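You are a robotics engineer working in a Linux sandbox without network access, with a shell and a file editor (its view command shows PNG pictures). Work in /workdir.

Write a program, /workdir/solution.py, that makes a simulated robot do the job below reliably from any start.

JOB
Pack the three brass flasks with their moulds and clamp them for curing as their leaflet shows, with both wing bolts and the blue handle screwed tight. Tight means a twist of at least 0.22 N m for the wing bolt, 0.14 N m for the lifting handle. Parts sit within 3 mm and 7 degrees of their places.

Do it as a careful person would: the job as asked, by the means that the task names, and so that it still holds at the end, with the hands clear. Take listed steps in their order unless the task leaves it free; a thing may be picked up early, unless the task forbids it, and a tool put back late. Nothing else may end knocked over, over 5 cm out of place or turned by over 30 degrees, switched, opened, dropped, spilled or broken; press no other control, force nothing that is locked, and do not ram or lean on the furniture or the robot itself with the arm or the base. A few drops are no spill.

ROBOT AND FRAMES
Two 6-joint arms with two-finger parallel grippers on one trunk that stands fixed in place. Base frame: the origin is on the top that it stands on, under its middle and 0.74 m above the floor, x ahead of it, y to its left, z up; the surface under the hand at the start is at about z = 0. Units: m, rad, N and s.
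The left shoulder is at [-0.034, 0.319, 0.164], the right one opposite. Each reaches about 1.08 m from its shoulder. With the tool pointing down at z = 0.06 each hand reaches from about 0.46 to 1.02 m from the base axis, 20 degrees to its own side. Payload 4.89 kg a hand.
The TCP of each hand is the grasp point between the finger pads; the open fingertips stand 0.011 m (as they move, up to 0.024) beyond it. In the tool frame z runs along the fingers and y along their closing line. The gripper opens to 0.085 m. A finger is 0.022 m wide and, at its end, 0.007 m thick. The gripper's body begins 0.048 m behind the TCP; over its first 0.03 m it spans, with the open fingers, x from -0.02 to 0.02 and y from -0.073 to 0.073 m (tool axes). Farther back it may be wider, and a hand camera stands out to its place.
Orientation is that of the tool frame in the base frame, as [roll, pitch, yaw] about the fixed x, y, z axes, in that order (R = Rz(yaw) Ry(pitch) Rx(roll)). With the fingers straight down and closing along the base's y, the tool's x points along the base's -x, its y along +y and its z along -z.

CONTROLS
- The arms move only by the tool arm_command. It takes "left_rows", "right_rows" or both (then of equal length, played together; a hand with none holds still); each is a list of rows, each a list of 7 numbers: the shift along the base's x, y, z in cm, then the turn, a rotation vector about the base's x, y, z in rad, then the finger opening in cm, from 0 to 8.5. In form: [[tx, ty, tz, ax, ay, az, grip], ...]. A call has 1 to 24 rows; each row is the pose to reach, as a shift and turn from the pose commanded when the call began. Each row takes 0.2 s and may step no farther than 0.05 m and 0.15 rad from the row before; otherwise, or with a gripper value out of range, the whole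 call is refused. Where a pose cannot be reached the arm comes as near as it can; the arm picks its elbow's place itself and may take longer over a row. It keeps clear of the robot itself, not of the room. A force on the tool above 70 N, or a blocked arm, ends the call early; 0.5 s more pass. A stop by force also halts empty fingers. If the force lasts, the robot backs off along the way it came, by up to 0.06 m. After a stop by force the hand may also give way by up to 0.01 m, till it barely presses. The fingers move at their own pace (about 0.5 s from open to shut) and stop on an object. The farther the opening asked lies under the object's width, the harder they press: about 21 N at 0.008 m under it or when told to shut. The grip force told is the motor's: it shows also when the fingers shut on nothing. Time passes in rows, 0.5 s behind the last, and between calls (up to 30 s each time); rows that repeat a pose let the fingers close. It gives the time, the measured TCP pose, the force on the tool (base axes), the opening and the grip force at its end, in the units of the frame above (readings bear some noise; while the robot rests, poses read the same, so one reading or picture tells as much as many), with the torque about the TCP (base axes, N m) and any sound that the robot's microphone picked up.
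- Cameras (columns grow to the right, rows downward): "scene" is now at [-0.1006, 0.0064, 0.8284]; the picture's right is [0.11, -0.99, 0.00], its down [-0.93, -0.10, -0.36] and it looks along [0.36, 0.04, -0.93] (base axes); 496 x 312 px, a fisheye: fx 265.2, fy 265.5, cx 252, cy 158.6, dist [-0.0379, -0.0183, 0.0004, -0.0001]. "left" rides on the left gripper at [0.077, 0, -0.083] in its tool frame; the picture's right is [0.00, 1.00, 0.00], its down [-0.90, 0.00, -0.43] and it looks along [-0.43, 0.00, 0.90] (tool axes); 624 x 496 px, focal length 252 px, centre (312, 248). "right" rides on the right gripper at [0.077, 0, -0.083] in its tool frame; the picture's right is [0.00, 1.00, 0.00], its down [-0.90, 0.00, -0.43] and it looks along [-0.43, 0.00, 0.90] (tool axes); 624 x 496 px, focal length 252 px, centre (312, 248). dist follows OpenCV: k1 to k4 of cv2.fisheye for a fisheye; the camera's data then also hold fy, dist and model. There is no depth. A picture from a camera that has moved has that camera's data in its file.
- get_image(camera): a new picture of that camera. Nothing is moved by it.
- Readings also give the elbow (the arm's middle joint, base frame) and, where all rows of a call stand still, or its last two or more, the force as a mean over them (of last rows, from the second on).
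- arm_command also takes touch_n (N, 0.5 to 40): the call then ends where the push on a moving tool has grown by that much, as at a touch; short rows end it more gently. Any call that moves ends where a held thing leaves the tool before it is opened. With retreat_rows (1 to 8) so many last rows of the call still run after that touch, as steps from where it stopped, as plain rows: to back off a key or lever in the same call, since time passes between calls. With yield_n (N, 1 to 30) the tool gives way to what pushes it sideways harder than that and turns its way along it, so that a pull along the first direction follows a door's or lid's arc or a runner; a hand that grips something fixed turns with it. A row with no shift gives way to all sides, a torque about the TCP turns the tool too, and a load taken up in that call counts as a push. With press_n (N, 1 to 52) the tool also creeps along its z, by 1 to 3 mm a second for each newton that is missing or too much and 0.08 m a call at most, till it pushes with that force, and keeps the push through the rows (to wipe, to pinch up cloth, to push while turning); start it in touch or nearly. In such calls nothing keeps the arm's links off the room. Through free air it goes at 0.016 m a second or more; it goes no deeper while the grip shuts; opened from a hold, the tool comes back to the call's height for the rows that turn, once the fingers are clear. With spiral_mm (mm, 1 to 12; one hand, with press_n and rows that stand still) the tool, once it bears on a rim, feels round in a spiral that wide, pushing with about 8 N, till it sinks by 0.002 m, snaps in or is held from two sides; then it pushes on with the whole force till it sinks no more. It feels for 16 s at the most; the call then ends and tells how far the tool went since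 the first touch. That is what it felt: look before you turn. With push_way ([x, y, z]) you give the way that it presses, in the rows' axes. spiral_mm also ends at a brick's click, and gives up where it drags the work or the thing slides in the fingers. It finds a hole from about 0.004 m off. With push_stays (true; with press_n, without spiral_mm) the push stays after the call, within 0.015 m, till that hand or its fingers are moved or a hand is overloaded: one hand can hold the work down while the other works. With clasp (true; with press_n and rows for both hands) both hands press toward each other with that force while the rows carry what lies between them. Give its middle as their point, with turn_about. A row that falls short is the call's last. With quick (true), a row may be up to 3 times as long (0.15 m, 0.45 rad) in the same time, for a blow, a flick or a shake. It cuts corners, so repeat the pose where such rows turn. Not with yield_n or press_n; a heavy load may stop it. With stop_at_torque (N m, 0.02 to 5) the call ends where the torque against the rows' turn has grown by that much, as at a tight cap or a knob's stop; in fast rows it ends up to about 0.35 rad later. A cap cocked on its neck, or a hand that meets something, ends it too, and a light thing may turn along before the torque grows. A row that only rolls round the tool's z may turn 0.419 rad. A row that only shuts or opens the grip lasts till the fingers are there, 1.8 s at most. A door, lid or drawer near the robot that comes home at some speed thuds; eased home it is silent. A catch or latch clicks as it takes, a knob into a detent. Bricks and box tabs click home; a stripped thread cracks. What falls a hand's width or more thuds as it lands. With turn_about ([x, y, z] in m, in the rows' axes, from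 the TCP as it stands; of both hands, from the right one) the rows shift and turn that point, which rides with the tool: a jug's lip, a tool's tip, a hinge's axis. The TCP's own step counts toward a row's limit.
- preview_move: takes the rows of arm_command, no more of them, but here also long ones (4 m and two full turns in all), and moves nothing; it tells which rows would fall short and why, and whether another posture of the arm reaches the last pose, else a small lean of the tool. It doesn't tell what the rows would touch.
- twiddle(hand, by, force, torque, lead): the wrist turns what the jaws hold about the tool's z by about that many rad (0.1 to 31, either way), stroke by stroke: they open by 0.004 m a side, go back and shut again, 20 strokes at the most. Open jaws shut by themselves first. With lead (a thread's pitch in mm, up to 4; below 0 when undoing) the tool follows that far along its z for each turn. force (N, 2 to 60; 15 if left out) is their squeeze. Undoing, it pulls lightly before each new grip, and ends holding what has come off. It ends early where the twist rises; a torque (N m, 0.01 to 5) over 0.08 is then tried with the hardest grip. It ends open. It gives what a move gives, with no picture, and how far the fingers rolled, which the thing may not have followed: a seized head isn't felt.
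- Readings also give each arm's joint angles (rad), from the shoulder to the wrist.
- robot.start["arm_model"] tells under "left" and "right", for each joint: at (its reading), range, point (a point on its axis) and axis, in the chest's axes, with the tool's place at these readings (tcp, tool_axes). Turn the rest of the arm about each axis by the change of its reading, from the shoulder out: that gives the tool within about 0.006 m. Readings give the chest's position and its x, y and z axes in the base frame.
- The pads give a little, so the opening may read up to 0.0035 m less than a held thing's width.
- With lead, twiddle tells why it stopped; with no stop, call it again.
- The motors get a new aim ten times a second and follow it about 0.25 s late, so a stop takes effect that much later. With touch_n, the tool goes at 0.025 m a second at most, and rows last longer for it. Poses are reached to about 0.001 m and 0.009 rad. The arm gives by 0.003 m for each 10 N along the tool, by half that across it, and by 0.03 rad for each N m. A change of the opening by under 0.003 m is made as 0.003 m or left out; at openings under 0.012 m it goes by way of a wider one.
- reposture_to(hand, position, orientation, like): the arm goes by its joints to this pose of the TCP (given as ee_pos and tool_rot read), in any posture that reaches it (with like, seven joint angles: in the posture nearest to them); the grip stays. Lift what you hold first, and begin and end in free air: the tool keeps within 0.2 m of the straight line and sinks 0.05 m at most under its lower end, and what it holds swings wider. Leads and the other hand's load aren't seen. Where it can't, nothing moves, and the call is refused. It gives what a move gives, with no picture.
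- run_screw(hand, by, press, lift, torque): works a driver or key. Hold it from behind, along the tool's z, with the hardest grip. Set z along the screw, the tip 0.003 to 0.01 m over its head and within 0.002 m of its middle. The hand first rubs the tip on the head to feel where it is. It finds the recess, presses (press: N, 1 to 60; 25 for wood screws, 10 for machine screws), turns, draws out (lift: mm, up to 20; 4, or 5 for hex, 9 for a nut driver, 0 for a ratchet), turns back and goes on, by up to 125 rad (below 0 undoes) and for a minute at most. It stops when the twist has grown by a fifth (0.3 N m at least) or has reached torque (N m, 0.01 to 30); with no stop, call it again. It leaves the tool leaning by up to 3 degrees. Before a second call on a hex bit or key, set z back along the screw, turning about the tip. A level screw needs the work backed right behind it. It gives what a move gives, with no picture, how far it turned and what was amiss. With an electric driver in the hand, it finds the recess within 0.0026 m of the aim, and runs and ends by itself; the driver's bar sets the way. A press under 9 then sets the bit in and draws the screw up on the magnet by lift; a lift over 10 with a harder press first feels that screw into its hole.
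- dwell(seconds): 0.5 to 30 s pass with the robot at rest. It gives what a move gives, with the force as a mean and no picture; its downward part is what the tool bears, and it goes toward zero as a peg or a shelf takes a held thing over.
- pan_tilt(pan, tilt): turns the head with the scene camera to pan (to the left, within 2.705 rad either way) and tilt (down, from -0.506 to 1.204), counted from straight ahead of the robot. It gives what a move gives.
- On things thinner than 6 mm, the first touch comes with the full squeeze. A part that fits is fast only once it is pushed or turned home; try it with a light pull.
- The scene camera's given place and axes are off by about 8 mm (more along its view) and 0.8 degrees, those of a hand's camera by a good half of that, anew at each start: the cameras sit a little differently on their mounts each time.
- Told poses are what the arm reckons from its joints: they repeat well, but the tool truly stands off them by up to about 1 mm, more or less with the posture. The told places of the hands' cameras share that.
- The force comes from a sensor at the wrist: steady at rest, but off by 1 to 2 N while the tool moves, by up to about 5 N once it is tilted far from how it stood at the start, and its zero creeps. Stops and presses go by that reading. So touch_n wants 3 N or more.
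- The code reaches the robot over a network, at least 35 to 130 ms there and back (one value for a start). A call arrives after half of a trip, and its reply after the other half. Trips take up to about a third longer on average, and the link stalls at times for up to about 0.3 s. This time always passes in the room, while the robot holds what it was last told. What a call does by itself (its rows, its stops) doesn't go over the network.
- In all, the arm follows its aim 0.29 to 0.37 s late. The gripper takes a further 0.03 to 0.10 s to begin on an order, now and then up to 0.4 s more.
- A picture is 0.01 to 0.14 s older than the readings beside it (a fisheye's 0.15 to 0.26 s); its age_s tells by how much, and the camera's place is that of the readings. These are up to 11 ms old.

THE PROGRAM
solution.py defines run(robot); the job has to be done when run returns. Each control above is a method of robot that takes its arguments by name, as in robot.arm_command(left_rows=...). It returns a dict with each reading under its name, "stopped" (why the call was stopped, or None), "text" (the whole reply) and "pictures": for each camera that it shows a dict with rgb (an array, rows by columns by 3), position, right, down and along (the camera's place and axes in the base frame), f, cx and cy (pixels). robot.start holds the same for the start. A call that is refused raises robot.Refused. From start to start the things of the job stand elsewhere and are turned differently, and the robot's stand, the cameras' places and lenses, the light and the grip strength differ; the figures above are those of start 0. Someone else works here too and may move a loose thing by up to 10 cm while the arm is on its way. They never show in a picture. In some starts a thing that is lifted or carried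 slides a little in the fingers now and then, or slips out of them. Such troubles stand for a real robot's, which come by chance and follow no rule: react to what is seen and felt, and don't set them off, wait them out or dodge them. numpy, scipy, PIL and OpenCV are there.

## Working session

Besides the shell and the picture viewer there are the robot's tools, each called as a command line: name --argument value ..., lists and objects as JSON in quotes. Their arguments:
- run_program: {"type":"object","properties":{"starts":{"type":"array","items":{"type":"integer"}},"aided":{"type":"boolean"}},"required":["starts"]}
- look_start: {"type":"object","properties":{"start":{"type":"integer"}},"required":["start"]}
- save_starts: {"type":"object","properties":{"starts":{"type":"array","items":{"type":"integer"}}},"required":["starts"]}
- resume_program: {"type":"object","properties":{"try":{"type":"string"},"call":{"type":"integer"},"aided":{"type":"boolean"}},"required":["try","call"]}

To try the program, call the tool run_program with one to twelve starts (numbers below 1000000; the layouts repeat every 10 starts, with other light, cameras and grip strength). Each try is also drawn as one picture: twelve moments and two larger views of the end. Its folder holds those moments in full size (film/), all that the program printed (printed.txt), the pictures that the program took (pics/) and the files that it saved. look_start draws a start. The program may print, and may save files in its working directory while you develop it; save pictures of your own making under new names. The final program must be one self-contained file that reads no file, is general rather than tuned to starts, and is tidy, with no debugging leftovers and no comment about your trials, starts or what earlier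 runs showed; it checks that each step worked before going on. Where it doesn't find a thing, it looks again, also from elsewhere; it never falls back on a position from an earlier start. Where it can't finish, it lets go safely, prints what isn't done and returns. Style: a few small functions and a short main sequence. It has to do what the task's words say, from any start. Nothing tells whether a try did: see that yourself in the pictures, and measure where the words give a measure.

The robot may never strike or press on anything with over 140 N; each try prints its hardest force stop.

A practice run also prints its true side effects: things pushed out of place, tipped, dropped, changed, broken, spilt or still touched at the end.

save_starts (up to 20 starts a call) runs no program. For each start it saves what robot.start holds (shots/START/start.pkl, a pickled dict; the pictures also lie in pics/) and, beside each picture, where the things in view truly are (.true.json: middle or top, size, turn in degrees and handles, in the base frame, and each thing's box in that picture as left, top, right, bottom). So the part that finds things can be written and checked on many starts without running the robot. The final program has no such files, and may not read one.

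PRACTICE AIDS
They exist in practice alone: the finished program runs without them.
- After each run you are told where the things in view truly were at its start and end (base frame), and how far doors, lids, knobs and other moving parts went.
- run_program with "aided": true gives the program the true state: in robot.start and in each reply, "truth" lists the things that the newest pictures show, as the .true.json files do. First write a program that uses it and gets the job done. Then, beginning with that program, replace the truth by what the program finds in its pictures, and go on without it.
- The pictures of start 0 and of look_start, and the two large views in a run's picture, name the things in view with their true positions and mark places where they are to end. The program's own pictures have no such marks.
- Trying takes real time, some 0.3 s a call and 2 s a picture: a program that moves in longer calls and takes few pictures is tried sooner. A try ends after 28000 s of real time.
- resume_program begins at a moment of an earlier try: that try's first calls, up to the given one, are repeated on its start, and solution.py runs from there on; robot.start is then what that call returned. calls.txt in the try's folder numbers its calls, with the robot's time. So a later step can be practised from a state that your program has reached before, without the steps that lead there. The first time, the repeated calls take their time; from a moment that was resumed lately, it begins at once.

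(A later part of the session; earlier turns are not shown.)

```bash
cd /workdir/dev; cat p4_motion.py p5_survey.py
```

```text
# ---------------------------------------------------------------- moving

WIDE, PLAY, SQUEEZE = 0.085, 0.009, 0.008
RISE, PITCH, GIVE = 0.055, 0.00125, 0.00033


def holding(load):
    """Spheres round the hand and its load."""
    return np.vstack([hand_spheres(load.kind.width), np.insert(load.points[::6], 3, 0.003, axis=1)])


class Arm:
    """An arm with its hand and camera. `aim` is the pose last commanded, `load` the thing held, in the tool frame."""

    def __init__(self, robot, side):
        self.robot, self.side, self.reading = robot, side, robot.start
        self.mount, self.bias, self.out_of_reach = np.zeros(7), np.zeros(3), []
        self.aim, self.opening, self.gripping, self.pushing = self.pose, WIDE, None, 0
        self.load = self.source = None

    def read(self, name):
        return np.array(self.reading[f"{self.side}_{name}"])

    @property
    def pose(self):
        pose = shift(*self.read("ee_pos") + self.bias + self.mount[6] * UP)
        pose[:3, :3] = Rotation.from_euler("xyz", self.read("tool_rot")).as_matrix()
        return pose

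    @property
    def joints(self):
        return np.delete(self.read("joint angles"), 2)

    @property
    def hand(self):
        return holding(self.load) if self.load else hand_spheres(self.gripping.width if self.gripping else self.opening)

    def send(self, steps, **options):
        opening = self.gripping.width - SQUEEZE if self.gripping else self.opening
        rows = [[*(step * [100, 100, 100, 1, 1, 1]).tolist(), 100 * opening] for step in steps]
        self.reading = self.robot.arm_command(**{f"{self.side}_rows": rows}, **options)
        if self.gripping and abs(self.read("grip_width") - self.gripping.width) > 0.003:
            self.aim, self.load = self.pose, None
            raise Failed(f"the {self.gripping.name} is not between the fingers")
        return self.reading["stopped"]

    def play(self, steps, **stop):
        """Plays six-vectors counted from the aim, and tells whether the stop asked for ended them."""
        way, stopped = steps[-1], self.send(steps, **stop)
        goal = self.aim = moved(self.aim, way)
        if stopped and way.any():
            self.aim = moved(goal, way * (offset(goal, self.pose) @ way) / (way @ way))
        miss = offset(self.aim, self.pose) * [1, 1, not self.pushing, 1, 1, 1]
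        if norm(miss[:3]) > 0.005 or norm(miss[3:]) > 0.05 or stopped and not stop:
            self.aim = self.pose
            self.out_of_reach.append(goal)
            raise Failed(stopped or f"the {self.side} arm fell short")
        self.aim = moved(self.aim, 0.2 * miss)
        return bool(stopped)

    def close(self, kind):
        self.gripping = kind
        self.play([np.zeros(6)])

    def open(self):
        self.gripping = self.load = None
        self.play([np.zeros(6)])
        self.push(0)

    def push(self, newtons):
        """Bears down on what is gripped, by commanding the hand as far below its aim as the arm gives under that force."""
        more, self.pushing = newtons - self.pushing, newtons
        if more:
            self.send([np.array([0, 0, -GIVE * more, 0, 0, 0])])

    def feel_for_hole(self):
        self.send([np.zeros(6)] * 2, press_n=6, spiral_mm=4, push_way=[0, 0, -1])
        self.aim = self.pose

    def follow(self, poses):
        for first in range(0, len(poses), 24):
            self.play([offset(self.aim, pose) for pose in poses[first:first + 24]])

    def line(self, pose, **stop):
        way = offset(self.aim, pose)
        count = int(max(norm(way[:3]) / 0.04, norm(way[3:]) / 0.13)) + 1
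        return self.play([way * (k + 1) / count for k in range(count)], **stop)

    def roll(self, angle, rise=0.0):
        """Turns clockwise about the vertical."""
        way = np.array([0, 0, rise, 0, 0, -angle])
        self.play([way * share for share in np.linspace(0, 1, int(abs(angle) / 0.41) + 2)[1:]])

    def sweep(self, start, end):
        """Moves along a straight line in joint space."""
        ends = np.linspace(start, end, 25)
        steps = np.array([offset(*pair) for pair in itertools.pairwise(forward(self.side, q)[0] for q in ends)])
        count = int(24 * max(norm(steps[:, :3], axis=1).max() / 0.04, norm(steps[:, 3:], axis=1).max() / 0.125)) + 1
        self.follow([forward(self.side, q)[0] for q in [*np.linspace(start, end, count + 1)[1:], end]])

    def look(self):
        """A new view. The camera's place is told more truly than the tool's, so it corrects the latter."""
        picture = self.robot.get_image(camera=self.side)["pictures"][self.side]
        view = View(picture, self.mount, float(self.read("grip_width")))
        self.bias += (view.tool - self.pose)[:3, 3]
        return view


# ---------------------------------------------------------------- keeping clear

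READY = np.array([0.0, 0.0, 0.5, 0.5, np.pi / 2, 0.0])
REST = {"left": READY, "right": np.array([1.2, 0.0, 0.4, 0.4, np.pi / 2, 1.2])}
MAST = np.vstack([beads((0, 0, 0, 52), (0, 0, 60, 52), 3), beads((55, 0, 105, 32), (-60, 0, 105, 40), 5),
                  beads((15, 0, 120, 38), (-240, 0, 730, 38), 18), beads((-100, 0, 840, 85), (-200, 0, 840, 85), 2)])
PEDESTAL = beads((60, -420, 0, 96), (60, -420, 170, 86), 5)
# The controller keeps the fingers' knuckles well away from the foot of either arm.
KNUCKLES, FEET = beads((0, -54, -45, 15), (0, 54, -45, 15), 2), beads((60, -420, 25, 114), (60, 420, 25, 114), 2)
LEVERS = np.array([0.8, 0.8, 0.6, 0.35, 0.3, 0.1])


def ridge(frame, profile, left=-2000, right=2000):
    """A solid with a profile of (x, z) in mm, drawn out along the frame's y."""
    return planes_of(prism(np.array(profile, float), left, right, axes=(0, 2, 1))) @ inv(frame)


def floor(height):
    return ridge(shift(z=height), [(-2000, 0), (2000, 0), (2000, -500), (-2000, -500)])


class Bench:
    """The things on the table, those of them that are packed, and the solids of the room."""

    def __init__(self, robot):
        self.left, self.right = self.arms = [Arm(robot, side) for side in ("left", "right")]
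        self.things, self.packed, self.expected = [], [], None
        self.strokes, self.torques = collections.Counter(), collections.Counter()
        self.room = [floor(0.06), ridge(np.eye(4), [(300, 0), (900, 0), (900, 200), (300, 200)])]

    def other(self, arm):
        return self.right if arm is self.left else self.left

    def without(self, thing):
        bench = copy.copy(self)
        bench.things = [other for other in self.things if other is not thing]
        return bench

    def gap(self, points):
        """How far some points keep from all things, seen from above."""
        return cdist(points[::3, :2], np.vstack([thing.points[::3, :2] for thing in self.things])).min()

    def loose(self, kind):
        return [thing for thing in self.things if thing.kind is kind and thing not in self.packed]


class Space:
    """All that one arm has to keep clear of, with the other arm where it is or at the given joints."""

    def __init__(self, bench, arm, other_joints=None, extra=()):
        other = bench.other(arm)
        tool, links = forward(other.side, other.joints if other_joints is None else other_joints)
        self.side, self.out_of_reach, self.pedestal = arm.side, arm.out_of_reach, carried(MIRROR[arm.side], PEDESTAL)
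        self.spheres = np.vstack([MAST, carried(MIRROR[other.side], PEDESTAL), grown(links, 0.015),
                                  grown(carried(tool, other.hand), 0.008)])
        self.solids = np.vstack([[*bench.room, *extra], *(thing.solids for thing in bench.things)])

    def pinch(self, joints, hand, margin=0.0):
        """By how much the arm lacks ample room, in mm; infinite where it comes too close to something."""
        if joints is None:
            return np.inf
        tool, links = forward(self.side, joints)
        hand = carried(tool, hand)
        own = np.vstack([hand, links])
        heights = np.maximum(self.solids[..., :3] @ own[:, :3].T + self.solids[..., 3:], 0)
        gaps = np.minimum(np.hypot(heights[:, :20].max(1), heights[:, 20:].max(1)).min(0), apart(own, self.spheres))
        gaps[:len(hand)] = np.minimum(gaps[:len(hand)], apart(hand, np.vstack([self.pedestal, grown(links[:20], 0.022)])))
        gaps, radii = np.r_[gaps, apart(carried(tool, KNUCKLES), FEET)] - margin, np.r_[own[:, 3], KNUCKLES[:, 3]]
        return np.inf if (gaps < 1.1 * radii).any() else max((1.7 * radii - gaps).max(), 0) / MM

    def pinch_at(self, poses, hand):
        """The worst pinch over tool poses that follow each other without the wrist having to unwind."""
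        joints = [inverse(self.side, pose) for pose in poses]
        if any(q is None for q in joints) or np.abs(np.diff(joints, axis=0)).max(initial=0) > 1.5:
            return np.inf
        if any((np.abs(pose - bad) < [0.15, 0.15, 0.15, 0.025]).all() for bad in self.out_of_reach for pose in poses):
            return np.inf
        worst = 0.0
        for q in joints:
            worst = max(worst, self.pinch(q, hand)) if worst < np.inf else worst
        return worst

    def is_free(self, start, end, hand, margin=0.0):
        count = int(span(start, end) / 0.02) + 2
        return all(self.pinch(q, hand, margin) < np.inf for q in np.linspace(start, end, count)[1:])

    def has_exit(self, pose, hand):
        joints = inverse(self.side, pose)
        return any(self.pinch(q, hand, 0.014) < np.inf for q in exits(self, joints, hand))


def apart(spheres, others):
    """How far the middle of each sphere lies from the nearest of the others."""
    return (cdist(spheres[:, :3], others[:, :3]) - others[:, 3]).min(1)


def span(*joints):
    return (np.abs(np.diff(joints, axis=0)) @ LEVERS).sum()


def exits(space, joints, hand, margin=0.0):
    """The joints themselves and those that can be reached from them by rising or drawing back."""
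    tool, upright = forward(space.side, joints)[0], np.r_[joints[0], READY[1:5], joints[5]]
    ways = [inverse(space.side, shift(z=height) @ tool) for height in (0.04, 0.08, 0.13, 0.2)]
    ways += [inverse(space.side, shift(z=0.035) @ tool @ shift(y=aside)) for aside in (-0.035, 0.035)]
    ways += [joints + share * (upright - joints) for share in (0.15, 0.3, 0.6, 1.0)]
    return (tuple(q) for q in [joints, *ways] if q is not None and (q is joints or space.is_free(joints, q, hand, margin)))


def route(bench, arm, goal):
    """The shortest of some ways over the things to the goal's joints, with a wide margin if there is one."""
    start, hand = arm.joints, arm.hand
    near, far = Space(bench, arm), Space(bench, arm, extra=[floor(0.028)])
    if near.pinch(goal, hand, -0.002) < np.inf:
        ends = [list(exits(near, joints, hand, -0.003)) for joints in (start, goal)]
        for margin in (0.014, 0.004):
            is_free = functools.cache(lambda a, b: far.is_free(np.array(a), np.array(b), hand, margin))
            firsts, lasts = ([q for q in end if is_free(q, q)] for end in ends)
            ways = [(a, *hub, b) for a in firsts for b in lasts for hub in ([], [tuple(READY)])]
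            for way in sorted(ways, key=lambda way: span(start, *way, goal)):
                if all(is_free(*leg) for leg in itertools.pairwise(way)):
                    return [start, *way, goal]
    raise NoWay(f"the {arm.side} arm finds no free way")


def swing(bench, arm, goal):
    for leg in itertools.pairwise(route(bench, arm, goal)):
        if span(*leg):
            arm.sweep(*leg)


def travel(bench, arm, pose):
    swing(bench, arm, inverse(arm.side, pose))


def rest(bench, arm):
    if span(arm.joints, REST[arm.side]) > 0.03 and not arm.load:
        swing(bench, arm, REST[arm.side])


# ---------------------------------------------------------------- surveying

KIT = [BASE, PLATE, HANDLE, *MOULDS, *FLASK * 3, SPRING, SPRING]
OVERVIEW = [shift(0.3, y, z) @ pointing_down(yaw * DEG, tilt * DEG) for y, z, yaw, tilt in (
    (0.12, 0.3, 90, 0), (-0.08, 0.3, 90, 0), (-0.27, 0.3, 90, 0), (-0.41, 0.28, 90, 20), (-0.26, 0.28, 170, 0), (0, 0.28, 180, 0))]
ANGLES = [(180, 0), (180, 25), (90, 25), (90, -20), (20, 15), (270, 20), (270, -20), (135, 0), (225, 0)]


def vantages(place, distance=0.25, angles=ANGLES):
    """Tool poses from which the camera sees a place from many sides."""
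    sight = apply(CAMERA, np.array([0, -0.14, 1]) * distance)
    return [shift(*place) @ pointing_down(yaw * DEG, tilt * DEG) @ shift(*-sight) for yaw, tilt in angles]


def views_from(bench, arm, poses, count=6):
    """Views from the first of the poses that the arm can get to."""
    rest(bench, bench.other(arm))
    views = []
    for pose in poses:
        with contextlib.suppress(NoWay):
            if len(views) < count:
                travel(bench, arm, pose)
                views.append(arm.look())
    if not views:
        raise NoWay(f"the {arm.side} camera cannot be brought to look")
    return views


def room_round(views, base, parts):
    """The table, the wall on the right, the leaflet's board ahead, and the unknown things left of the parts."""
    brightness = mosaic(views, 0.0)[0][..., 0].copy()
    x, y = np.vstack([part.points for part in parts])[:, :2].T - base.place[:2, None]
    wall = boundary(brightness, base.place[:2] + [0.09, 0], [-np.pi / 2], -y.min())
    board = boundary(brightness, base.place[:2] + [0, 0.08], np.arange(-6, 6.1, 0.75) * DEG, x.max() - 0.015)
    others = shift(y=base.place[1] + y.max() + 0.012) @ turn("z", np.pi / 2)
    return [floor(0.0), ridge(wall, [(0, 0), (500, 0), (500, 2000), (0, 2000)]),
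            ridge(board, [(0, 0), (500, 0), (500, 270), (143, 270)]),
            ridge(others, [(0, 0), (900, 0), (900, 140), (40, 140)], right=-200)]


def calibrate(bench, arm, views=()):
    """Finds how the camera sits on the hand, from views of the flat parts from several sides."""
    views = [*views, *views_from(bench, arm, vantages(bench.packed[0].place), 5)]
    flat = [thing for thing in bench.things if thing.kind in (BASE, PLATE, *FLASK)]
    fit(views, flat, UPRIGHT * 0.001, bench.things, (12, 9, 7, 6, 5, 4), arm.mount)
    fit(views, flat, UPRIGHT, bench.things, (7, 6, 5, 4, 3, 2, 2, 2), arm.mount)
    if np.median([support(views, thing, bench.things) for thing in flat]) < 0.45:
        raise Failed(f"the {arm.side} camera could not be calibrated")


def missing(things):
    wanted = [*KIT, BOLT, BOLT]
    for thing in things:
            wanted.remove(thing.kind)
    return wanted


def find_stack(bench, views):
    """Finds the base with all that is packed on it, where it stood or elsewhere."""
    moves = [base.pose @ inv(bench.packed[0].pose) for base, _ in proposals(views, BASE, np.eye(4), 3)]
    stack, _ = best_fit(views, as_one(bench.packed), [np.eye(4), *moves], UPRIGHT, [])
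    for part in bench.packed:
        part.pose = stack.pose @ part.pose


def recognise(bench, views):
    """Replaces the loose things by those that the views show, on the table, in the rack or on the stack."""
    racks = bench.loose(RACK)
    bench.things = list(bench.packed)
    bench.things += identify(views, [kind for kind in missing(bench.things) if kind is not BOLT], bench.packed)
    for handle in bench.loose(HANDLE):
        racks = [rack_round(views, handle)[0]]
    bench.things += racks
    for rack, x in itertools.product(racks, RACK_HOLES):
        bolt, score = best_fit(views, BOLT, [rack.pose @ shift(x * MM) @ IN_RACK[BOLT]], LEANING, bench.things)
        if score > 0.35 and BOLT in missing(bench.things):
            bench.things.append(bolt)
    if bench.expected and bench.expected.kind in missing(bench.things):
        poses = [shift(z=z) @ bench.expected.pose for z in (0, 0.004, 0.008, 0.012)]
        thing, score = best_fit(views, bench.expected.kind, poses, LOOSE, bench.things)
        bench.things += [thing] * int(score > 0.5)


def search(bench, views):
    """Finds the loose things anew; while some are missing, it looks from further places."""
    recognise(bench, views)
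    for arm, y in ((bench.left, -0.25), (bench.left, 0.05), (bench.right, -0.4), (bench.left, -0.1)):
        if missing(bench.things):
            with contextlib.suppress(NoWay):
                views = views + views_from(bench, arm, vantages([0.3, y, 0], 0.36), 4)
            recognise(bench, views)
    if missing(bench.things):
        raise Failed(f"the {missing(bench.things)[0].name} is not to be found")


def survey(bench):
    """Finds the kit and the room round it, and calibrates both hand cameras."""
    arm = bench.left
    travel(bench, arm, OVERVIEW[0])
    bench.right.sweep(bench.right.joints, READY)
    views = views_from(bench, arm, OVERVIEW)
    anchors = [thing for kind in (BASE, PLATE, UPPER, *MOULDS[1:])
               for thing, _ in proposals(views, kind, np.eye(4), KIT.count(kind))]
    fit(views, anchors, UPRIGHT, anchors, (9, 9, 7, 6, 5, 4, 3, 3), arm.mount)
    search(bench, views)
    bench.packed = bench.loose(BASE)
    bench.room = room_round(views, bench.packed[0], [thing for thing in bench.things if thing.kind in KIT])
    calibrate(bench, arm, views)
    calibrate(bench, bench.right)
```

```bash
cd /workdir/dev; cat p6_job.py
```

```text
# ---------------------------------------------------------------- choosing a grip

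SPINS = [turn("z", k * 30 * DEG) for k in range(12)]
Plan = collections.namedtuple("Plan", "cost arm grip opening aside spin end_spin")


def grip_on(kind, tilt=0.0):
    """The tool's pose in a part's frame, with the fingers' lowest corner at the part's `tip`."""
    reach, half = fingertip(kind.width), 0.011
    back = shift((reach - half) * np.sin(tilt), 0, kind.tip + reach * np.cos(tilt) + half * abs(np.sin(tilt)))
    return back @ pointing_down(0, tilt)


@functools.cache
def grips(kind):
    """Ways to take a part, plainest first: cost, the tool's pose in the part's frame, opening, sideways approach."""
    shifts = [(x, z) for x in ((0, 12, -12) if kind in (*FLASK, PLATE) else [0])
              for z in ((0, 6) if kind in (LOWER, UPPER) else [0])]
    asides = [0] if kind in IN_RACK else (0, 35, -35)
    tilts = range(0 if kind is BOLT else -48, 49, 8)
    ways = [(abs(tilt) / 12 + abs(x) / 4 + z / 2 + (9 - play) / 1.5 + abs(aside) / 10,
             shift(x * MM, 0, z * MM) @ grip_on(kind, tilt * DEG), kind.width + play * MM, aside * MM)
            for tilt, (x, z), play, aside in itertools.product(tilts, shifts, (9, 5), asides)]
    return sorted(ways, key=lambda way: way[0])


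def approach(pose, aside=0.0, height=RISE):
    """The tool's poses on its way up from a grip: straight at first, then also along the fingers' closing line."""
    return [pose] + [shift(z=0.02 + share * (height - 0.02)) @ pose @ shift(y=share * aside) for share in (0, 0.3, 0.6, 1)]


def headroom(bench, goal):
    """How far over its goal a part is carried: clear of the stack, on which only the screws may stand higher."""
    top = max(part.points[:, 2].max() for part in bench.packed if part.kind not in IN_RACK)
    return max(RISE, top + 0.022 - goal[2, 3]) if norm((goal[:3, 3] - bench.packed[0].place)[:2]) < 0.07 else RISE


def best_plan(bench, thing, goal, extra=()):
    """The way to take a thing to its goal that leaves the most room, with turns of their frames; or None."""
    kind, height, best, least = thing.kind, headroom(bench, goal), None, np.inf
    for arm, handicap in ((bench.left, 0.0), (bench.right, 12.0)):
        space, after = (Space(scene, arm, REST[bench.other(arm).side], extra) for scene in (bench, bench.without(thing)))
        for (cost, grip, opening, aside), spin in itertools.product(grips(kind), SPINS[::1 if kind.is_round else 6]):
            if cost + handicap >= least:
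                break
            path, hand = approach(thing.pose @ spin @ grip, aside), hand_spheres(opening)
            cost += handicap + 0.3 * norm(offset(arm.aim, path[0])[3:]) + space.pinch_at(path, hand)
            if cost >= least or not (space.has_exit(path[-1], hand) and after.has_exit(path[-1], holding(Thing(kind, inv(grip))))):
                continue
            same_way = SPINS[0 if (thing.pose @ spin)[:3, 0] @ goal[:3, 0] > 0 else 6]
            for end_spin in SPINS if kind.is_round else SPINS[::6] if kind is BOLT else [same_way]:
                end = approach(goal @ end_spin @ grip, height=height)
                total = cost + 0.3 * norm(offset(path[0], end[0])[3:])
                if total < least and (total := total + space.pinch_at(end, hand_spheres(kind.width + PLAY))) < least:
                    best, least = Plan(total, arm, grip, opening, aside, spin, end_spin), total
    return best


def hardship(bench, thing):
    """The cost of taking a thing once the flasks stand at their full height."""
    base = bench.packed[0]
    plan = best_plan(bench, thing, base.pose @ shift(z=0.15), [planes_of(prism(OCTAGON, 0, 143)) @ inv(base.pose)])
    return plan.cost if plan else np.inf


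def free_spots(bench, kind, near):
    """Poses on the table, nearest first, with room for a part and for the fingers."""
    base = bench.packed[0]
    spots = [shift(*base.place[:2] + [x, y]) @ turn("z", heading(base.pose))
             for x in np.arange(-0.16, 0.17, 0.02) for y in np.arange(-0.24, 0.21, 0.02)]
    return sorted((spot for spot in spots if bench.gap(apply(spot, kind.points)) > 0.028),
                  key=lambda spot: norm(spot[:2, 3] - near[:2]))


def best_slide(bench, thing, goal):
    """An arm and a path that slide a part, with the shut fingers in its hollow, to where it can be gripped; or None."""
    clear, costs = bench.without(thing), {}
    for length, (x, y) in itertools.product((0.04, 0.06, 0.08), circle(1, count=12)):
        way = np.array([x, y, 0]) * length
        if min(clear.gap(thing.points + share * way) for share in (0.3, 0.6, 1, 1.2)) > 0.008:
            if plan := best_plan(clear, Thing(thing.kind, shift(*way) @ thing.pose), goal):
                costs[tuple(way + 0.012 * unit(way))] = plan.cost + 100 * length
    spaces = {arm: Space(clear, arm, REST[bench.other(arm).side]) for arm in bench.arms}
    for way, arm, tilt, spin in itertools.product(sorted(costs, key=costs.get), spaces, (0, 15, -15, 30, -30), SPINS):
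        start = shift(z=0.005) @ thing.pose @ spin @ grip_on(thing.kind, tilt * DEG)
        path = [*approach(start)[::-1], *approach(shift(*way) @ start)]
        if spaces[arm].pinch_at(path, hand_spheres(0)) < 5 and spaces[arm].has_exit(path[0], hand_spheres(0)):
            return arm, path


# ---------------------------------------------------------------- taking and placing

def refit(view, thing, scene, least=0.5):
    """Corrects a thing's pose from a near view, which has to bear it out."""
    fit([view], [thing], LEANING if thing.kind is BOLT else UPRIGHT, scene)
    if support([view], thing, scene) < least:
        raise Failed(f"the {thing.kind.name} is not where it should be")


def topping(bench):
    """The plate and what it carries; till that is packed, all that is packed."""
    return bench.packed[max(k for k, part in enumerate(bench.packed) if part.kind in (BASE, PLATE)):]


def refit_together(view, parts, cover):
    whole = Thing(as_one(parts), np.eye(4))
    refit(view, whole, [cover], 0.3)
    for part in parts:
        part.pose = whole.pose @ part.pose


def refit_stack(view, bench, cover):
    """Corrects the top of the stack, and the base if that is not part of it and shows well."""
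    base, scene = bench.packed[0], [*bench.packed, cover]
    refit_together(view, topping(bench), cover)
    if base not in topping(bench) and len(visible_edges(view, base, scene)) > 100:
        refit(view, base, scene, 0.3)


def straddle(arm, kind, pose):
    """Comes down to a pose with the open fingers on both sides of a part."""
    for stage in (shift(z=0.02) @ pose, pose):
        if arm.line(stage, touch_n=8) and arm.pose[2, 3] - pose[2, 3] > 0.002:
            raise Failed(f"the fingers met something beside the {kind.name}")


def ungrasp(arm, aside=0.0):
    arm.open()
    arm.follow(approach(arm.aim, aside)[1:])


def take(bench, thing, plan):
    """Looks at a thing from just above, grips it and lifts it."""
    arm, thing.pose = plan.arm, thing.pose @ plan.spin
    rest(bench, bench.other(arm))
    arm.opening = plan.opening
    travel(bench, arm, approach(thing.pose @ plan.grip, plan.aside)[-1])
    refit(arm.look(), thing, bench.things)
    straddle(arm, thing.kind, thing.pose @ plan.grip)
    arm.close(thing.kind)
    bench.things.remove(thing)
    arm.load, arm.source = Thing(thing.kind, inv(plan.grip)), (thing.pose, plan.aside)
    arm.follow(approach(arm.aim, plan.aside))


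def draw_out(bench, arm, path):
    """Sets the shut fingers into a part, as deep as they go, and slides it along."""
    rest(bench, bench.other(arm))
    arm.opening = 0.0
    travel(bench, arm, path[0])
    arm.line(path[4], touch_n=5)
    arm.line(shift(*(path[5] - path[4])[:3, 3]) @ arm.aim, touch_n=15)
    arm.follow(approach(arm.aim))
    arm.opening = WIDE


def take_one(bench, kind, goal):
    """Lifts a part of a kind, first one that lies on the stack or that the stack would hem in; gives the plan."""
    things = bench.loose(kind)
    if len(things) > 1 and kind in FLASK:
        things.sort(key=lambda thing: -hardship(bench, thing))
    for thing in sorted(things, key=lambda thing: norm((thing.place - goal[:3, 3])[:2]) > 0.03):
        if plan := best_plan(bench, thing, goal):
            take(bench, thing, plan)
            return plan
    for thing in things:
        if kind in FLASK and (slide := best_slide(bench, thing, goal)):
            draw_out(bench, *slide)
            raise Failed(f"the {kind.name} had to be slid out of a cramped place")
    raise NoWay(f"there is no room to take the {kind.name}")


def slipped(tool, load, shifts, drops, swings):
    """Poses that a load may have got into by sliding along the pads (mm), down them (mm) and swinging (degrees)."""
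    pinch = tool @ shift(z=fingertip(load.kind.width) - 0.008)
    return [shift(z=-z * MM) @ pinch @ shift(x * MM) @ turn("y", swing * DEG) @ inv(pinch) @ tool @ load.pose
            for x, z, swing in itertools.product(shifts, drops, swings)]


def sight_load(view, load):
    """Measures how a load lies in the fingers: as it was gripped, unless it has clearly slipped."""
    held, score = best_fit([view], load.kind, [view.tool @ load.pose], AS_GRIPPED, [])
    load.pose = inv(view.tool) @ held.pose
    slips = slipped(view.tool, load, (-5, 0, 5), (0, 4, 9), (-16, -8, -3, 0, 3, 8, 16))
    held, better = best_fit([view], load.kind, slips, SLIPPED, [])
    if max(score, better) < 0.45:
        raise Failed(f"the {load.kind.name} has shifted in the fingers")
    if better > score + 0.1:
        load.pose = inv(view.tool) @ held.pose


def collar_near(bench, place):
    """Where the plate's collar nearest to a place is, seen from above."""
    collars = apply(topping(bench)[0].pose, np.outer(POSTS, [MM, 0, 0]))[:, :2]
    return collars[norm(collars - place[:2], axis=1).argmin()]


def sight_bolt(bench, arm, own):
    """Measures how a bolt hangs over its collar; each of two cameras tells that across its line of sight."""
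    bolt = arm.aim @ arm.load.pose
    angles = [(heading(arm.aim) / DEG + way * yaw, tilt) for yaw in (90, 120, 60, 140, 40) for way in (1, -1) for tilt in (40, 25)]
    (aside,) = views_from(bench, bench.other(arm), vantages(bolt[:3, 3], 0.3, angles), 1)
    rest(bench, bench.other(arm))
    shaft, score = best_fit([aside], SHAFT, slipped(own.tool, arm.load, [0], [0], range(-21, 22, 3)), LEANING, [])
    if score < 0.45:
        raise Failed("the wing bolt has shifted in the fingers")
    sides, readings, height = [], [], shaft.place[2]
    for view in (aside, own):
        fit([view], [shaft], LEANING)
        refit_together(view, topping(bench), Thing(BOLT, shaft.pose))
        sides.append(unit(np.cross(UP, shaft.place - view.pose[:3, 3]))[:2])
        readings.append(sides[-1] @ np.c_[shaft.place[:2] - collar_near(bench, shaft.place), shaft.pose[:2, 2]])
    foot, lean = np.linalg.solve(sides, readings).T
    arm.load.pose = inv(own.tool) @ twist([*collar_near(bench, shaft.place) + foot, height, -lean[1], lean[0], 0]) \
        @ turn("z", heading(bolt))


def hover(bench, arm, goal):
    """Brings the load over its goal and gives a view. The plate would hide the stack, so it is held to one side."""
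    over, asides = shift(z=headroom(bench, goal)) @ goal, (0.05, -0.05) if arm.load.kind is PLATE else (0,)
    return views_from(bench, arm, [over @ shift(y=aside) @ inv(arm.load.pose) for aside in asides], 1)[0]


def set_down(bench, arm, goal):
    """Lowers the load to its goal, and tells whether it bears there. A bolt draws the plate into line on its way."""
    kind, pose = arm.load.kind, goal @ inv(arm.load.pose)
    entry = shift(*collar_near(bench, goal[:3, 3]) - goal[:2, 3]) @ pose if kind is BOLT else pose
    arm.line(shift(z=headroom(bench, goal) - 0.008) @ entry)
    if kind is BOLT:
        if arm.line(shift(z=0.014) @ entry, touch_n=6):
            return False
        arm.line(shift(z=0.01) @ pose)
    bears = arm.line(shift(z=-0.006) @ pose, touch_n=8)
    if kind is HANDLE and arm.pose[2, 3] - pose[2, 3] > 0.001:
        arm.feel_for_hole()
    return bears and arm.pose[2, 3] - pose[2, 3] < {SPRING: 0.0095, BOLT: 0.003}.get(kind, 0.0018)


def release(bench, arm, goal):
    """Lets go of the load at its goal; gives a view of it, and the thing."""
    thing = Thing(arm.load.kind, goal)
    bench.things.append(thing)
    ungrasp(arm)
    return arm.look(), thing


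def seat_for(carrier, z, x, base):
    """A part's pose on its carrier; flask parts use the play between them to keep the stack over the base."""
    pose = carrier.pose @ shift(x * MM, 0, z * MM)
    drift = offset(pose, base.pose) * [1, 1, 0, 0, 0, 0]
    drift[5] = (heading(base.pose) - heading(pose) + np.pi / 2) % np.pi - np.pi / 2
    play = np.array([0.7 * MM] * 3 + [1.0 * DEG] * 3) * (carrier.kind not in (BASE, PLATE))
    return moved(pose, np.clip(0.6 * drift, -play, play))


def sits(thing, seat):
    miss = norm(thing.points.mean(0) - Thing(thing.kind, seat).points.mean(0))
    skew = 0.0 if thing.kind.is_round or thing.kind is BOLT else np.sin(heading(thing.pose) - heading(seat))
    return miss < (0.0045 if thing.kind is BOLT else 0.003) and max(norm(thing.pose[:2, 2]), abs(skew)) < np.sin(4 * DEG)


def insert(bench, kind, seat):
    """Takes a part and lowers it into its seat, a little aside if it catches; gives it as it is seen to lie."""
    plan = take_one(bench, kind, seat())
    arm, spin = plan.arm, plan.end_spin
    for aside in [(0, 0), (0, 0), *circle(0.0012, count=4)]:
        view = hover(bench, arm, seat() @ spin)
        if kind is BOLT:
            sight_bolt(bench, arm, view)
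        else:
            sight_load(view, arm.load)
        refit_stack(view, bench, Thing(kind, view.tool @ arm.load.pose))
        above = arm.aim
        if set_down(bench, arm, seat() @ spin @ shift(*aside)):
            view, thing = release(bench, arm, seat() @ spin)
            refit_stack(view, bench, thing)
            refit(view, thing, bench.things, 0.4)
            return thing
        arm.line(shift(z=above[2, 3] - arm.aim[2, 3]) @ arm.aim)
    raise Failed(f"the {kind.name} does not go into its place")


def install(bench, kind, carrier, z, x=0):
    """Sees to it that a part of a kind sits on its carrier, z mm up and x mm along."""
    seat = functools.partial(seat_for, carrier, z, x, bench.packed[0])
    bench.expected = Thing(kind, seat())
    thing = next((thing for thing in bench.loose(kind) if sits(thing, seat())), None) or insert(bench, kind, seat)
    if not sits(thing, seat()):
        raise Failed(f"the {kind.name} lies askew")
    bench.packed.append(thing)
    return thing


def make_room(bench):
    """Moves the plate away in good time if the stack would come to stand in the way of taking it."""
    (plate,) = bench.loose(PLATE)
    if hardship(bench, plate) > 5:
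        for spot in free_spots(bench, PLATE, plate.place):
            if hardship(bench, Thing(PLATE, spot)) < 4 and (plan := best_plan(bench, plate, spot)):
                take(bench, plate, plan)
                sight_load(hover(bench, plan.arm, spot @ plan.end_spin), plan.arm.load)
                set_down(bench, plan.arm, spot @ plan.end_spin)
                return refit(*release(bench, plan.arm, spot @ plan.end_spin), bench.things)


# ---------------------------------------------------------------- screwing

# The half turns that a screw runs freely, and how fast the twist may rise after them (N m a rad).
FREE_RUN, STIFFNESS = {HANDLE: 6, BOLT: 10}, 0.58
# The push (N) on the handle that keeps the loose stack from turning along, in the free run and after it.
LIGHT_PUSH, FIRM_PUSH = 10, 28
# The torques aimed at (N m): what is asked for, the thread's friction and a margin.
SNUG, TIGHT = 0.14, {HANDLE: 0.22, BOLT: 0.32}
# How far the hand follows the sideways drag of a screw that it turns off centre (m a N).
CENTRING = 0.00012


def half_turn_start(space, thing):
    """The tool's first pose of the half turn over a screw that has the most room; or None."""
    options, hand = [(np.inf, None)], hand_spheres(thing.kind.width + PLAY)
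    for spin in SPINS:
        start = shift(*thing.place) @ spin @ grip_on(thing.kind)
        poses = [start @ turn("z", angle) for angle in np.linspace(-0.2, np.pi + 0.2, 9)]
        pinch = space.pinch_at([shift(z=RISE) @ start, *poses], hand)
        if pinch < np.inf:
            options.append((pinch + abs(inverse(space.side, start)[5] + np.pi / 2), start))
    return min(options, key=lambda option: option[0])[1]


def find_screw(view, thing):
    """Corrects a screw's pose, however it is turned, from a view from just above."""
    poses = [thing.pose @ turn("z", yaw) for yaw in np.arange(0, np.pi, 15 * DEG)]
    seen, score = best_fit([view], thing.kind, poses, LEANING if thing.kind is BOLT else UPRIGHT, [])
    if score < 0.5:
        raise Failed(f"the {thing.kind.name} is not where it should be")
    thing.pose = shift(*seen.points.mean(0)[:2], thing.place[2]) @ turn("z", heading(seen.pose))


def reach_screw(bench, thing):
    """Straddles a screw with the arm that has room to turn it; gives the arm and the turn that is left."""
    for arm in bench.arms:
        start = half_turn_start(Space(bench, arm, REST[bench.other(arm).side]), thing)
        if start is not None:
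            rest(bench, bench.other(arm))
            arm.opening = thing.kind.width + PLAY
            travel(bench, arm, shift(z=RISE) @ start)
            find_screw(arm.look(), thing)
            lead = 0.0 if thing.kind.is_round else (heading(start) - heading(thing.pose)) % np.pi
            arm.roll(lead)
            straddle(arm, thing.kind, shift(*thing.place[:2] - start[:2, 3]) @ start @ turn("z", lead))
            return arm, np.pi - lead
    raise NoWay(f"there is no room to turn the {thing.kind.name}")


def stroke(arm, kind, angle, torque, runs_free):
    """Grips, turns in portions too small to overdo the torque, and lets go; tells whether the torque was reached."""
    idle, lack = arm.read("ft_torque")[2], 0.0
    arm.close(kind)
    if kind is HANDLE:
        arm.push(LIGHT_PUSH if runs_free else FIRM_PUSH)
    while angle > 0 and lack >= 0:
        portion = angle if runs_free else min(angle, (lack + 0.03) / STIFFNESS)
        arm.roll(portion, -PITCH * portion / (2 * np.pi))
        angle, lack = angle - portion, torque + idle - arm.read("ft_torque")[2]
    drag = arm.read("force")
    arm.open()
    arm.line(shift(*CENTRING * (drag - arm.read("force"))[:2]) @ arm.aim)
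    return lack < 0 and not runs_free


def tighten(bench, thing, torque):
    """Screws a thing down by half turns till it takes the torque."""
    arm, angle = reach_screw(bench, thing)
    for _ in range(18):
        bench.strokes[thing] += 1
        tight = stroke(arm, thing.kind, angle, torque, bench.strokes[thing] <= FREE_RUN[thing.kind])
        thing.pose = arm.aim @ inv(grip_on(thing.kind))
        if tight:
            bench.torques[thing] = torque
            return ungrasp(arm)
        arm.roll(-np.pi)
        angle = np.pi
    raise Failed(f"the {thing.kind.name} does not come tight")


# ---------------------------------------------------------------- the job

def put_back(bench, arm):
    """Returns the load to where it was taken from, or else to the nearest free spot."""
    space, load = Space(bench, arm), arm.load
    spots = [(spot @ spin, 0.0) for spot in free_spots(bench, load.kind, arm.source[0][:3, 3]) for spin in SPINS[::3]]
    for pose, aside in [arm.source, *spots]:
        path = approach(pose @ inv(load.pose), aside)
        if space.pinch_at(path, hand_spheres(arm.opening)) < np.inf and space.has_exit(path[-1], arm.hand):
            travel(bench, arm, path[-1])
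            arm.follow(path[:0:-1])
            if arm.line(shift(z=-0.005) @ path[0], touch_n=8) and load.kind in IN_RACK:
                arm.feel_for_hole()
            bench.things.append(Thing(load.kind, pose))
            return ungrasp(arm, aside)
    raise NoWay(f"there is no room to put the {load.kind.name} down")


def let_go(bench):
    """Puts back what is held, opens the fingers and frees the hands."""
    for arm in bench.arms:
        if arm.load:
            put_back(bench, arm)
        arm.open()
        if not Space(bench, arm).has_exit(arm.aim, arm.hand):
            arm.line(shift(z=0.025) @ arm.aim)


def recover(bench):
    """Lets go and finds the things anew."""
    let_go(bench)
    views = views_from(bench, bench.left, OVERVIEW)
    find_stack(bench, views)
    search(bench, views)


def persist(bench, step, *arguments):
    """Does a step, and after a mishap tries again."""
    for attempt in range(6):
        try:
            if attempt:
                recover(bench)
            return step(bench, *arguments)
        except Failed as mishap:
            print(f"Looking again: {mishap}.")
    raise Failed("too many mishaps in one step")


def pack_and_clamp(bench):
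    """The leaflet's steps; heights are in mm over the part below."""
    survey(bench)
    persist(bench, make_room)
    top = base = bench.packed[0]
    for mould in MOULDS:
        lower = persist(bench, install, LOWER, top, 11 if top is base else 9.05)
        persist(bench, install, mould, lower, 7)
        upper = persist(bench, install, UPPER, lower, 19)
        top = persist(bench, install, LID, upper, 15)
    plate = persist(bench, install, PLATE, top, 9.05)
    for x in POSTS:
        persist(bench, install, SPRING, plate, 14, x)
    handle = persist(bench, install, HANDLE, plate, 11.8)
    persist(bench, tighten, handle, TIGHT[HANDLE])
    first, second = [persist(bench, install, BOLT, base, 58, x) for x in POSTS]
    for bolt, torque in ((first, SNUG), (second, TIGHT[BOLT]), (first, TIGHT[BOLT])):
        persist(bench, tighten, bolt, torque)
    for arm in bench.arms:
        rest(bench, arm)


def undone(bench):
    """What is still to be done, in words."""
    to_place = [kind.name for kind in missing(bench.packed) if kind is not BASE]
    to_tighten = [part.kind.name for part in bench.packed if bench.torques[part] < TIGHT.get(part.kind, 0)]
    return f"Not in place: {', '.join(to_place) or 'nothing'}. In place but not tight: {', '.join(to_tighten) or 'nothing'}."


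def run(robot):
    bench = Bench(robot)
    try:
        pack_and_clamp(bench)
        print("Done.")
    except (Failed, robot.Refused) as reason:
        with contextlib.suppress(Failed, robot.Refused):
            let_go(bench)
        print(f"Stopped: {reason}. {undone(bench)}")
```

```bash
cd /workdir/dev; cat hooks.py rl.py ed.py build.sh resume.sh; ls; ls ../runs | tail -30
```

```text
# ================================================================ development hooks
import pickle as _pk, traceback as _tb, base64 as _b64
np.set_printoptions(precision=1, suppress=True, linewidth=250)
_LOG, _LOOKS, _S = open("log.txt", "w", buffering=1), [], dict(calls=0, clock=0.0, truth=[], bench=None, step=0, skip=0, packed=[])
def _log(*a): print("%4d %6.1f" % (_S["calls"], _S["clock"]), *a, file=_LOG)
def _name(a): return a.kind.name if isinstance(a, Thing) else a.name if isinstance(a, Kind) else a.side if isinstance(a, Arm) else "%.3g" % a if isinstance(a, (int, float)) else ""
def _d(a, b): d = offset(a, b); return np.r_[d[:3] * 1000, d[3:] / DEG]
def _truth(thing):
    key = {"lower half": "lower", "upper half": "upper", "pressure plate": "plate", "wing bolt": "bolt"}.get(thing.kind.name, thing.kind.name.split()[-1])
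    c = apply(thing.pose, np.array([0, 0, .013 if key == "mould" else thing.kind.points[:, 2].max() / 2]))
    T = [t for t in _S["truth"] if key in t["name"] and (key == "base" or "base" not in t["name"])]
    if not T: return ""
    t = min(T, key=lambda t: norm(np.array(t["centre"]) - c))
    if norm(np.array(t["centre"]) - c) > .03: return ""
    return "err %s yaw %.1f tilt %s" % ((c - t["centre"]) * 1000, (heading(thing.pose) / DEG - t["yaw"] + 45) % 90 - 45, t.get("tilt"))
class _Robot:
    def __init__(s, r): s.r, s.start, s.Refused = r, r.start, r.Refused
    def __getattr__(s, n):
        def call(**k):
            r = getattr(s.r, n)(**k); _S["calls"] += 1; _S["clock"] = r.get("clock", _S["clock"])
            if n == "get_image" and r.get("truth"): _S["truth"] = r["truth"]["things"] if isinstance(r["truth"], dict) else r["truth"]
            if n == "arm_command":
                side = "left" if "left_rows" in k else "right"
                odd = [l[:260] for l in r["text"].splitlines() if not l.startswith(("clock", "left_", "right_", "chest", "head", "left joints", "right joints", "stopped", "truth"))]
                if odd or r["stopped"] and "as much as was asked" not in r["stopped"]: _log("   !", side, (r["stopped"] or "")[:200] * ("as much as was asked" not in (r["stopped"] or "")), odd, r[side + "_force"])
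            return r
        return call
def _wrap(name, after=None, before=None):
    f = globals()[name]
    def g(*a, **k):
        b = before(*a) if before else None
        try: r = f(*a, **k)
        except Failed as e:
            if after: _log(name, *map(_name, a), "FAILED", e)
            raise
        if after: _log(name, *[n for n in map(_name, a) if n], after(r, b, *a))
        return r
    globals()[name] = g
_look = Arm.look
def _lk(arm):
    v = _look(arm); b = _S["bench"]
    _LOOKS.append(dict(call=_S["calls"], side=arm.side, mount=arm.mount.copy(), opening=float(arm.read("grip_width")), tool=v.tool, aim=arm.aim, things=[(t.kind.name, t.pose) for t in b.things], packed=[b.things.index(t) for t in b.packed], load=arm.load and (arm.load.kind.name, arm.load.pose), truth=_S["truth"]))
    _pk.dump(_LOOKS, open("looks.pkl", "wb")); return v
Arm.look = _lk
_wrap("calibrate", lambda r, _, b, a, *v: a.mount * 1000)
_wrap("recognise", lambda r, _, b, v: "%d views, missing %s" % (len(v), [k.name for k in missing(b.things)]))
_wrap("take", lambda r, _, b, t, p: "%s cost %.1f tilt %.0f aside %.0f w %.4f g %.1f" % (p.arm.side, p.cost, np.arcsin(-p.grip[0, 2]) / DEG, p.aside * 1000, p.arm.read("grip_width"), p.arm.read("grasp_force")))
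def _mid(t, p): return p @ shift(*t.kind.points.mean(0))
_wrap("refit", lambda r, p, v, t, sc, *l: "s %.2f moved %s %s" % (support([v], t, sc), _d(_mid(t, p), _mid(t, t.pose))[[0, 1, 5]], _truth(t)), lambda v, t, *a: t.pose)
_bf = best_fit
def best_fit(*a):
    r = _bf(*a); _S["fits"] = _S.get("fits", [])[-1:] + [r]; return r
_wrap("sight_load", lambda r, p, v, l: "s %.2f/%.2f slid %s (free %s) %s" % (*[f[1] for f in _S["fits"]], _d(np.eye(4), inv(p) @ l.pose)[:5], _d(np.eye(4), inv(v.tool @ p) @ _S["fits"][1][0].pose)[[0, 2, 4]], _truth(Thing(l.kind, v.tool @ l.pose))), lambda v, l: l.pose)
_wrap("set_down", lambda r, _, b, a, g: "%s miss %s F %s" % (r, _d(g, a.pose @ a.load.pose), a.read("force")))
_wrap("find_screw", lambda r, p, v, t: "s %.2f moved %s %s" % (_S["fits"][-1][1], _d(p, t.pose)[[0, 1, 5]], _truth(t)), lambda v, t: t.pose)
_wrap("install", lambda r, _, b, k, c, *a: "on carrier %s on base %s" % (_d(c.pose, r.pose)[[0, 1, 5]], _d(b.packed[0].pose, r.pose)[[0, 1, 5]]))
_roll = Arm.roll
def _rl(a, angle, *r, **k):
    _roll(a, angle, *r, **k)
    if angle > 0 and a.gripping: _S.setdefault("T", []).append("%.0f" % (a.read("ft_torque")[2] * 100)); _S["end"] = "at %s F %s w %.1f g %.0f" % (a.pose[:3, 3] * 1000, a.read("force"), a.read("grip_width") * 1000, a.read("grasp_force"))
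Arm.roll = _rl
_wrap("stroke", lambda r, i, a, *_: "idle %.0f/%.0f %s %s" % (i * 100, a.read("ft_torque")[2] * 100, " ".join(_S.pop("T")), _S["end"]), lambda a, *_: a.read("ft_torque")[2])
def _yaws(b, arm):
    arm.look(); B = [t for t in _S["truth"] if "base" in t["name"]] or [dict(centre=b.packed[0].place, yaw=heading(b.packed[0].pose) / DEG)]; B = B[0]; p = np.array(B["centre"])
    return "base %.0f,%.0f " % tuple(p[:2] * 1000) + " ".join("%d:%.0f,%.0f/%.0f" % (round(t["centre"][2] * 1000), *((t["centre"] - p)[:2] * 1000), (t["yaw"] - B["yaw"] + 90) % 180 - 90) for t in sorted(_S["truth"], key=lambda t: t["centre"][2]) if norm(t["centre"][:2] - p[:2]) < .02 and "mould" not in t["name"] and "base" not in t["name"] and "handle" not in t["name"])
_wrap("tighten", lambda r, _, b, *a: _yaws(b, b.left) if _S["truth"] else "")
_wrap("put_back", lambda r, _, b, *a: "")
_persist = persist
def persist(b, step, *a):
    _S["step"] += 1
    if _S["step"] <= _S["skip"]: return _S["packed"].pop(0) if step is install else None
    _pk.dump(dict(step=_S["step"] - 1, things=[(t.kind.name, t.pose) for t in b.things], packed=[b.things.index(t) for t in b.packed], room=b.room, arms=[(x.mount, x.bias, x.aim, x.opening) for x in b.arms]), open("state%04d.pkl" % _S["calls"], "wb"))
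    _log("==", *map(_name, a)); return _persist(b, step, *a)
_init = Bench.__init__
def _bi(b, robot): _init(b, robot); _S["bench"] = b
Bench.__init__ = _bi
def _resume(blob, calls):
    st = _pk.loads(_b64.b64decode(blob)); K = {k.name: k for k in [*KIT, BOLT, RACK]}
    def sv(b):
        b.things = [Thing(K[n], p) for n, p in st["things"]]; b.packed = [b.things[i] for i in st["packed"]]; b.room = st["room"]
        for x, (m, bias, aim, op) in zip(b.arms, st["arms"]): x.mount, x.aim, x.opening = m, aim, op; x.bias = bias if np.shape(bias) == (3,) else np.zeros(3)
        _S.update(skip=st.get("step", len(b.packed)), packed=b.packed[1:], calls=calls)
    globals()["survey"] = sv
_run = run
def run(robot):
    try: _run(_Robot(robot))
    except Exception: _log(_tb.format_exc()); raise
    finally: _log("end")
_play = Arm.play
def _pl(a, steps, **k):
    goal = moved(a.aim, steps[-1])
    try: return _play(a, steps, **k)
    except Failed as e:
        _log("   play failed:", e, "miss", _d(goal, a.pose), "F", a.read("force"), "at", a.pose[:3, 3] * 1000, "q", a.joints.round(2).tolist(), _S.pop("T", "")); raise
Arm.play = _pl
_wrap("sight_bolt", lambda r, p, b, a, v: "s %.2f change %s other %s %s" % (_S["fits"][-1][1], _d(a.pose @ p, a.pose @ a.load.pose), b.other(a).side, _truth(Thing(BOLT, a.pose @ a.load.pose))), lambda b, a, v: a.load.pose)
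_wrap("draw_out", lambda r, _, b, a, p: "%s from %s to %s" % (a.side, p[4][:3, 3] * 1000, p[5][:3, 3] * 1000))
from t11 import *
import glob
from PIL import Image
def looks(run):
    L=pickle.load(open(f'../runs/{run}/looks.pkl','rb')); F=sorted(f for f in glob.glob(f'../runs/{run}/pics/*.png') if not os.path.basename(f).startswith('000') and 'scene' not in f)
    F.sort(key=lambda f:int(os.path.basename(f).split('_')[0])); assert len(F)==len(L),(len(F),len(L))
    for l,f in zip(L,F): l['file']=f
    return {l['call']:l for l in L}
def picture(l):
    p=json.load(open(l['file'][:-3]+'json')); p['rgb']=np.array(Image.open(l['file']).convert('RGB')); return p
def view_of(l):
    v=View(picture(l),l['mount'].copy(),l['opening']); return v
def scene_of(l): return [Thing(KINDS[n],p) for n,p in l['things']]
def held_of(l): return Thing(KINDS[l['load'][0]],l['tool']@l['load'][1])
def d6(a,b): d=offset(a,b); return np.r_[d[:3]*1000,d[3:]/DEG].round(1)
def crop(im,v,p,k,w=150,h=150):
    u=(v.pixels(np.array(p))*k).astype(int); x=np.clip(u[0]-w*k//2,0,im.shape[1]-w*k); y=np.clip(u[1]-h*k//2,0,im.shape[0]-h*k); return im[y:y+h*k,x:x+w*k]
def save(ims,name='../tmp/v.png',cols=3):
    ims=list(ims); ims+=[ims[0]*0]*(-len(ims)%cols); Image.fromarray(np.vstack([np.hstack(ims[i:i+cols]) for i in range(0,len(ims),cols)])).save(name)
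def sub(f,a,b,n=1):
    s=open(f).read(); assert s.count(a)>=1,(f,a); open(f,'w').write(s.replace(a,b) if n==0 else s.replace(a,b,n))
def between(f,a,b,new):
    s=open(f).read(); i=s.index(a); j=s.index(b,i) if b else len(s); open(f,'w').write(s[:i]+new+s[j:])
P1,P2,P3,P4,P5,P6='p1_geometry.py p2_shapes.py p3_vision.py p4_motion.py p5_survey.py p6_job.py'.split()
cd /workdir/dev; cat p1_geometry.py p2_shapes.py p3_vision.py p4_motion.py p5_survey.py p6_job.py $* > ../solution.py; python3 -m py_compile ../solution.py && wc -l ../solution.py; rm -rf ../__pycache__
# resume.sh RUN STATE_NO CALL [extra.py]
cd /workdir/dev; python3 -c "
import base64;print('_resume(%r,$3)'%base64.b64encode(open('../runs/$1/state%04d.pkl'%$2,'rb').read()))" > _res.py; bash build.sh hooks.py _res.py $4
_res.py
ba.py
ba2.py
build.sh
e1.py
e10.py
e11.py
e12.py
e13.py
e14.py
e15.py
e16.py
e17.py
e18.py
e2.py
e3.py
e4.py
e5.py
e6.py
e7.py
e8.py
e9.py
ed.py
hooks.py
kin.py
lib.py
old
p1_geometry.py
p2_shapes.py
p3_vision.py
p4_motion.py
p5_survey.py
p6_job.py
par.sh
probe_body.py
q1.py
q2.py
resume.sh
rl.py
t1.py
t10.py
t11.py
t12.py
t13.py
t14.py
t15.py
t16.py
t17.py
t18.py
t19.py
t2.py
t20.py
t21.py
t22.py
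t23.py
t3.py
t30.py
t31.py
t32.py
t33.py
t34.py
t35.py
t36.py
t37.py
t38.py
t39.py
t4.py
t40.py
t5.py
t6.py
t7.py
t8.py
t9.py
tools.py
v1.py
v2.py
vis.py
x1.py
x2.py
x5.py
x6.py
x7.py
x8.py
xlib.py
019_start8
020_start8
021_start8
022_start0
022_start1
022_start2
022_start3
022_start4
022_start5
022_start6
022_start7
022_start8
022_start9
023_start0
023_start7
024_start2
025_start2
026_start10
026_start11
026_start12
026_start13
026_start14
026_start15
026_start16
026_start17
026_start18
026_start19
026_start5
026_start8
027_start18
```

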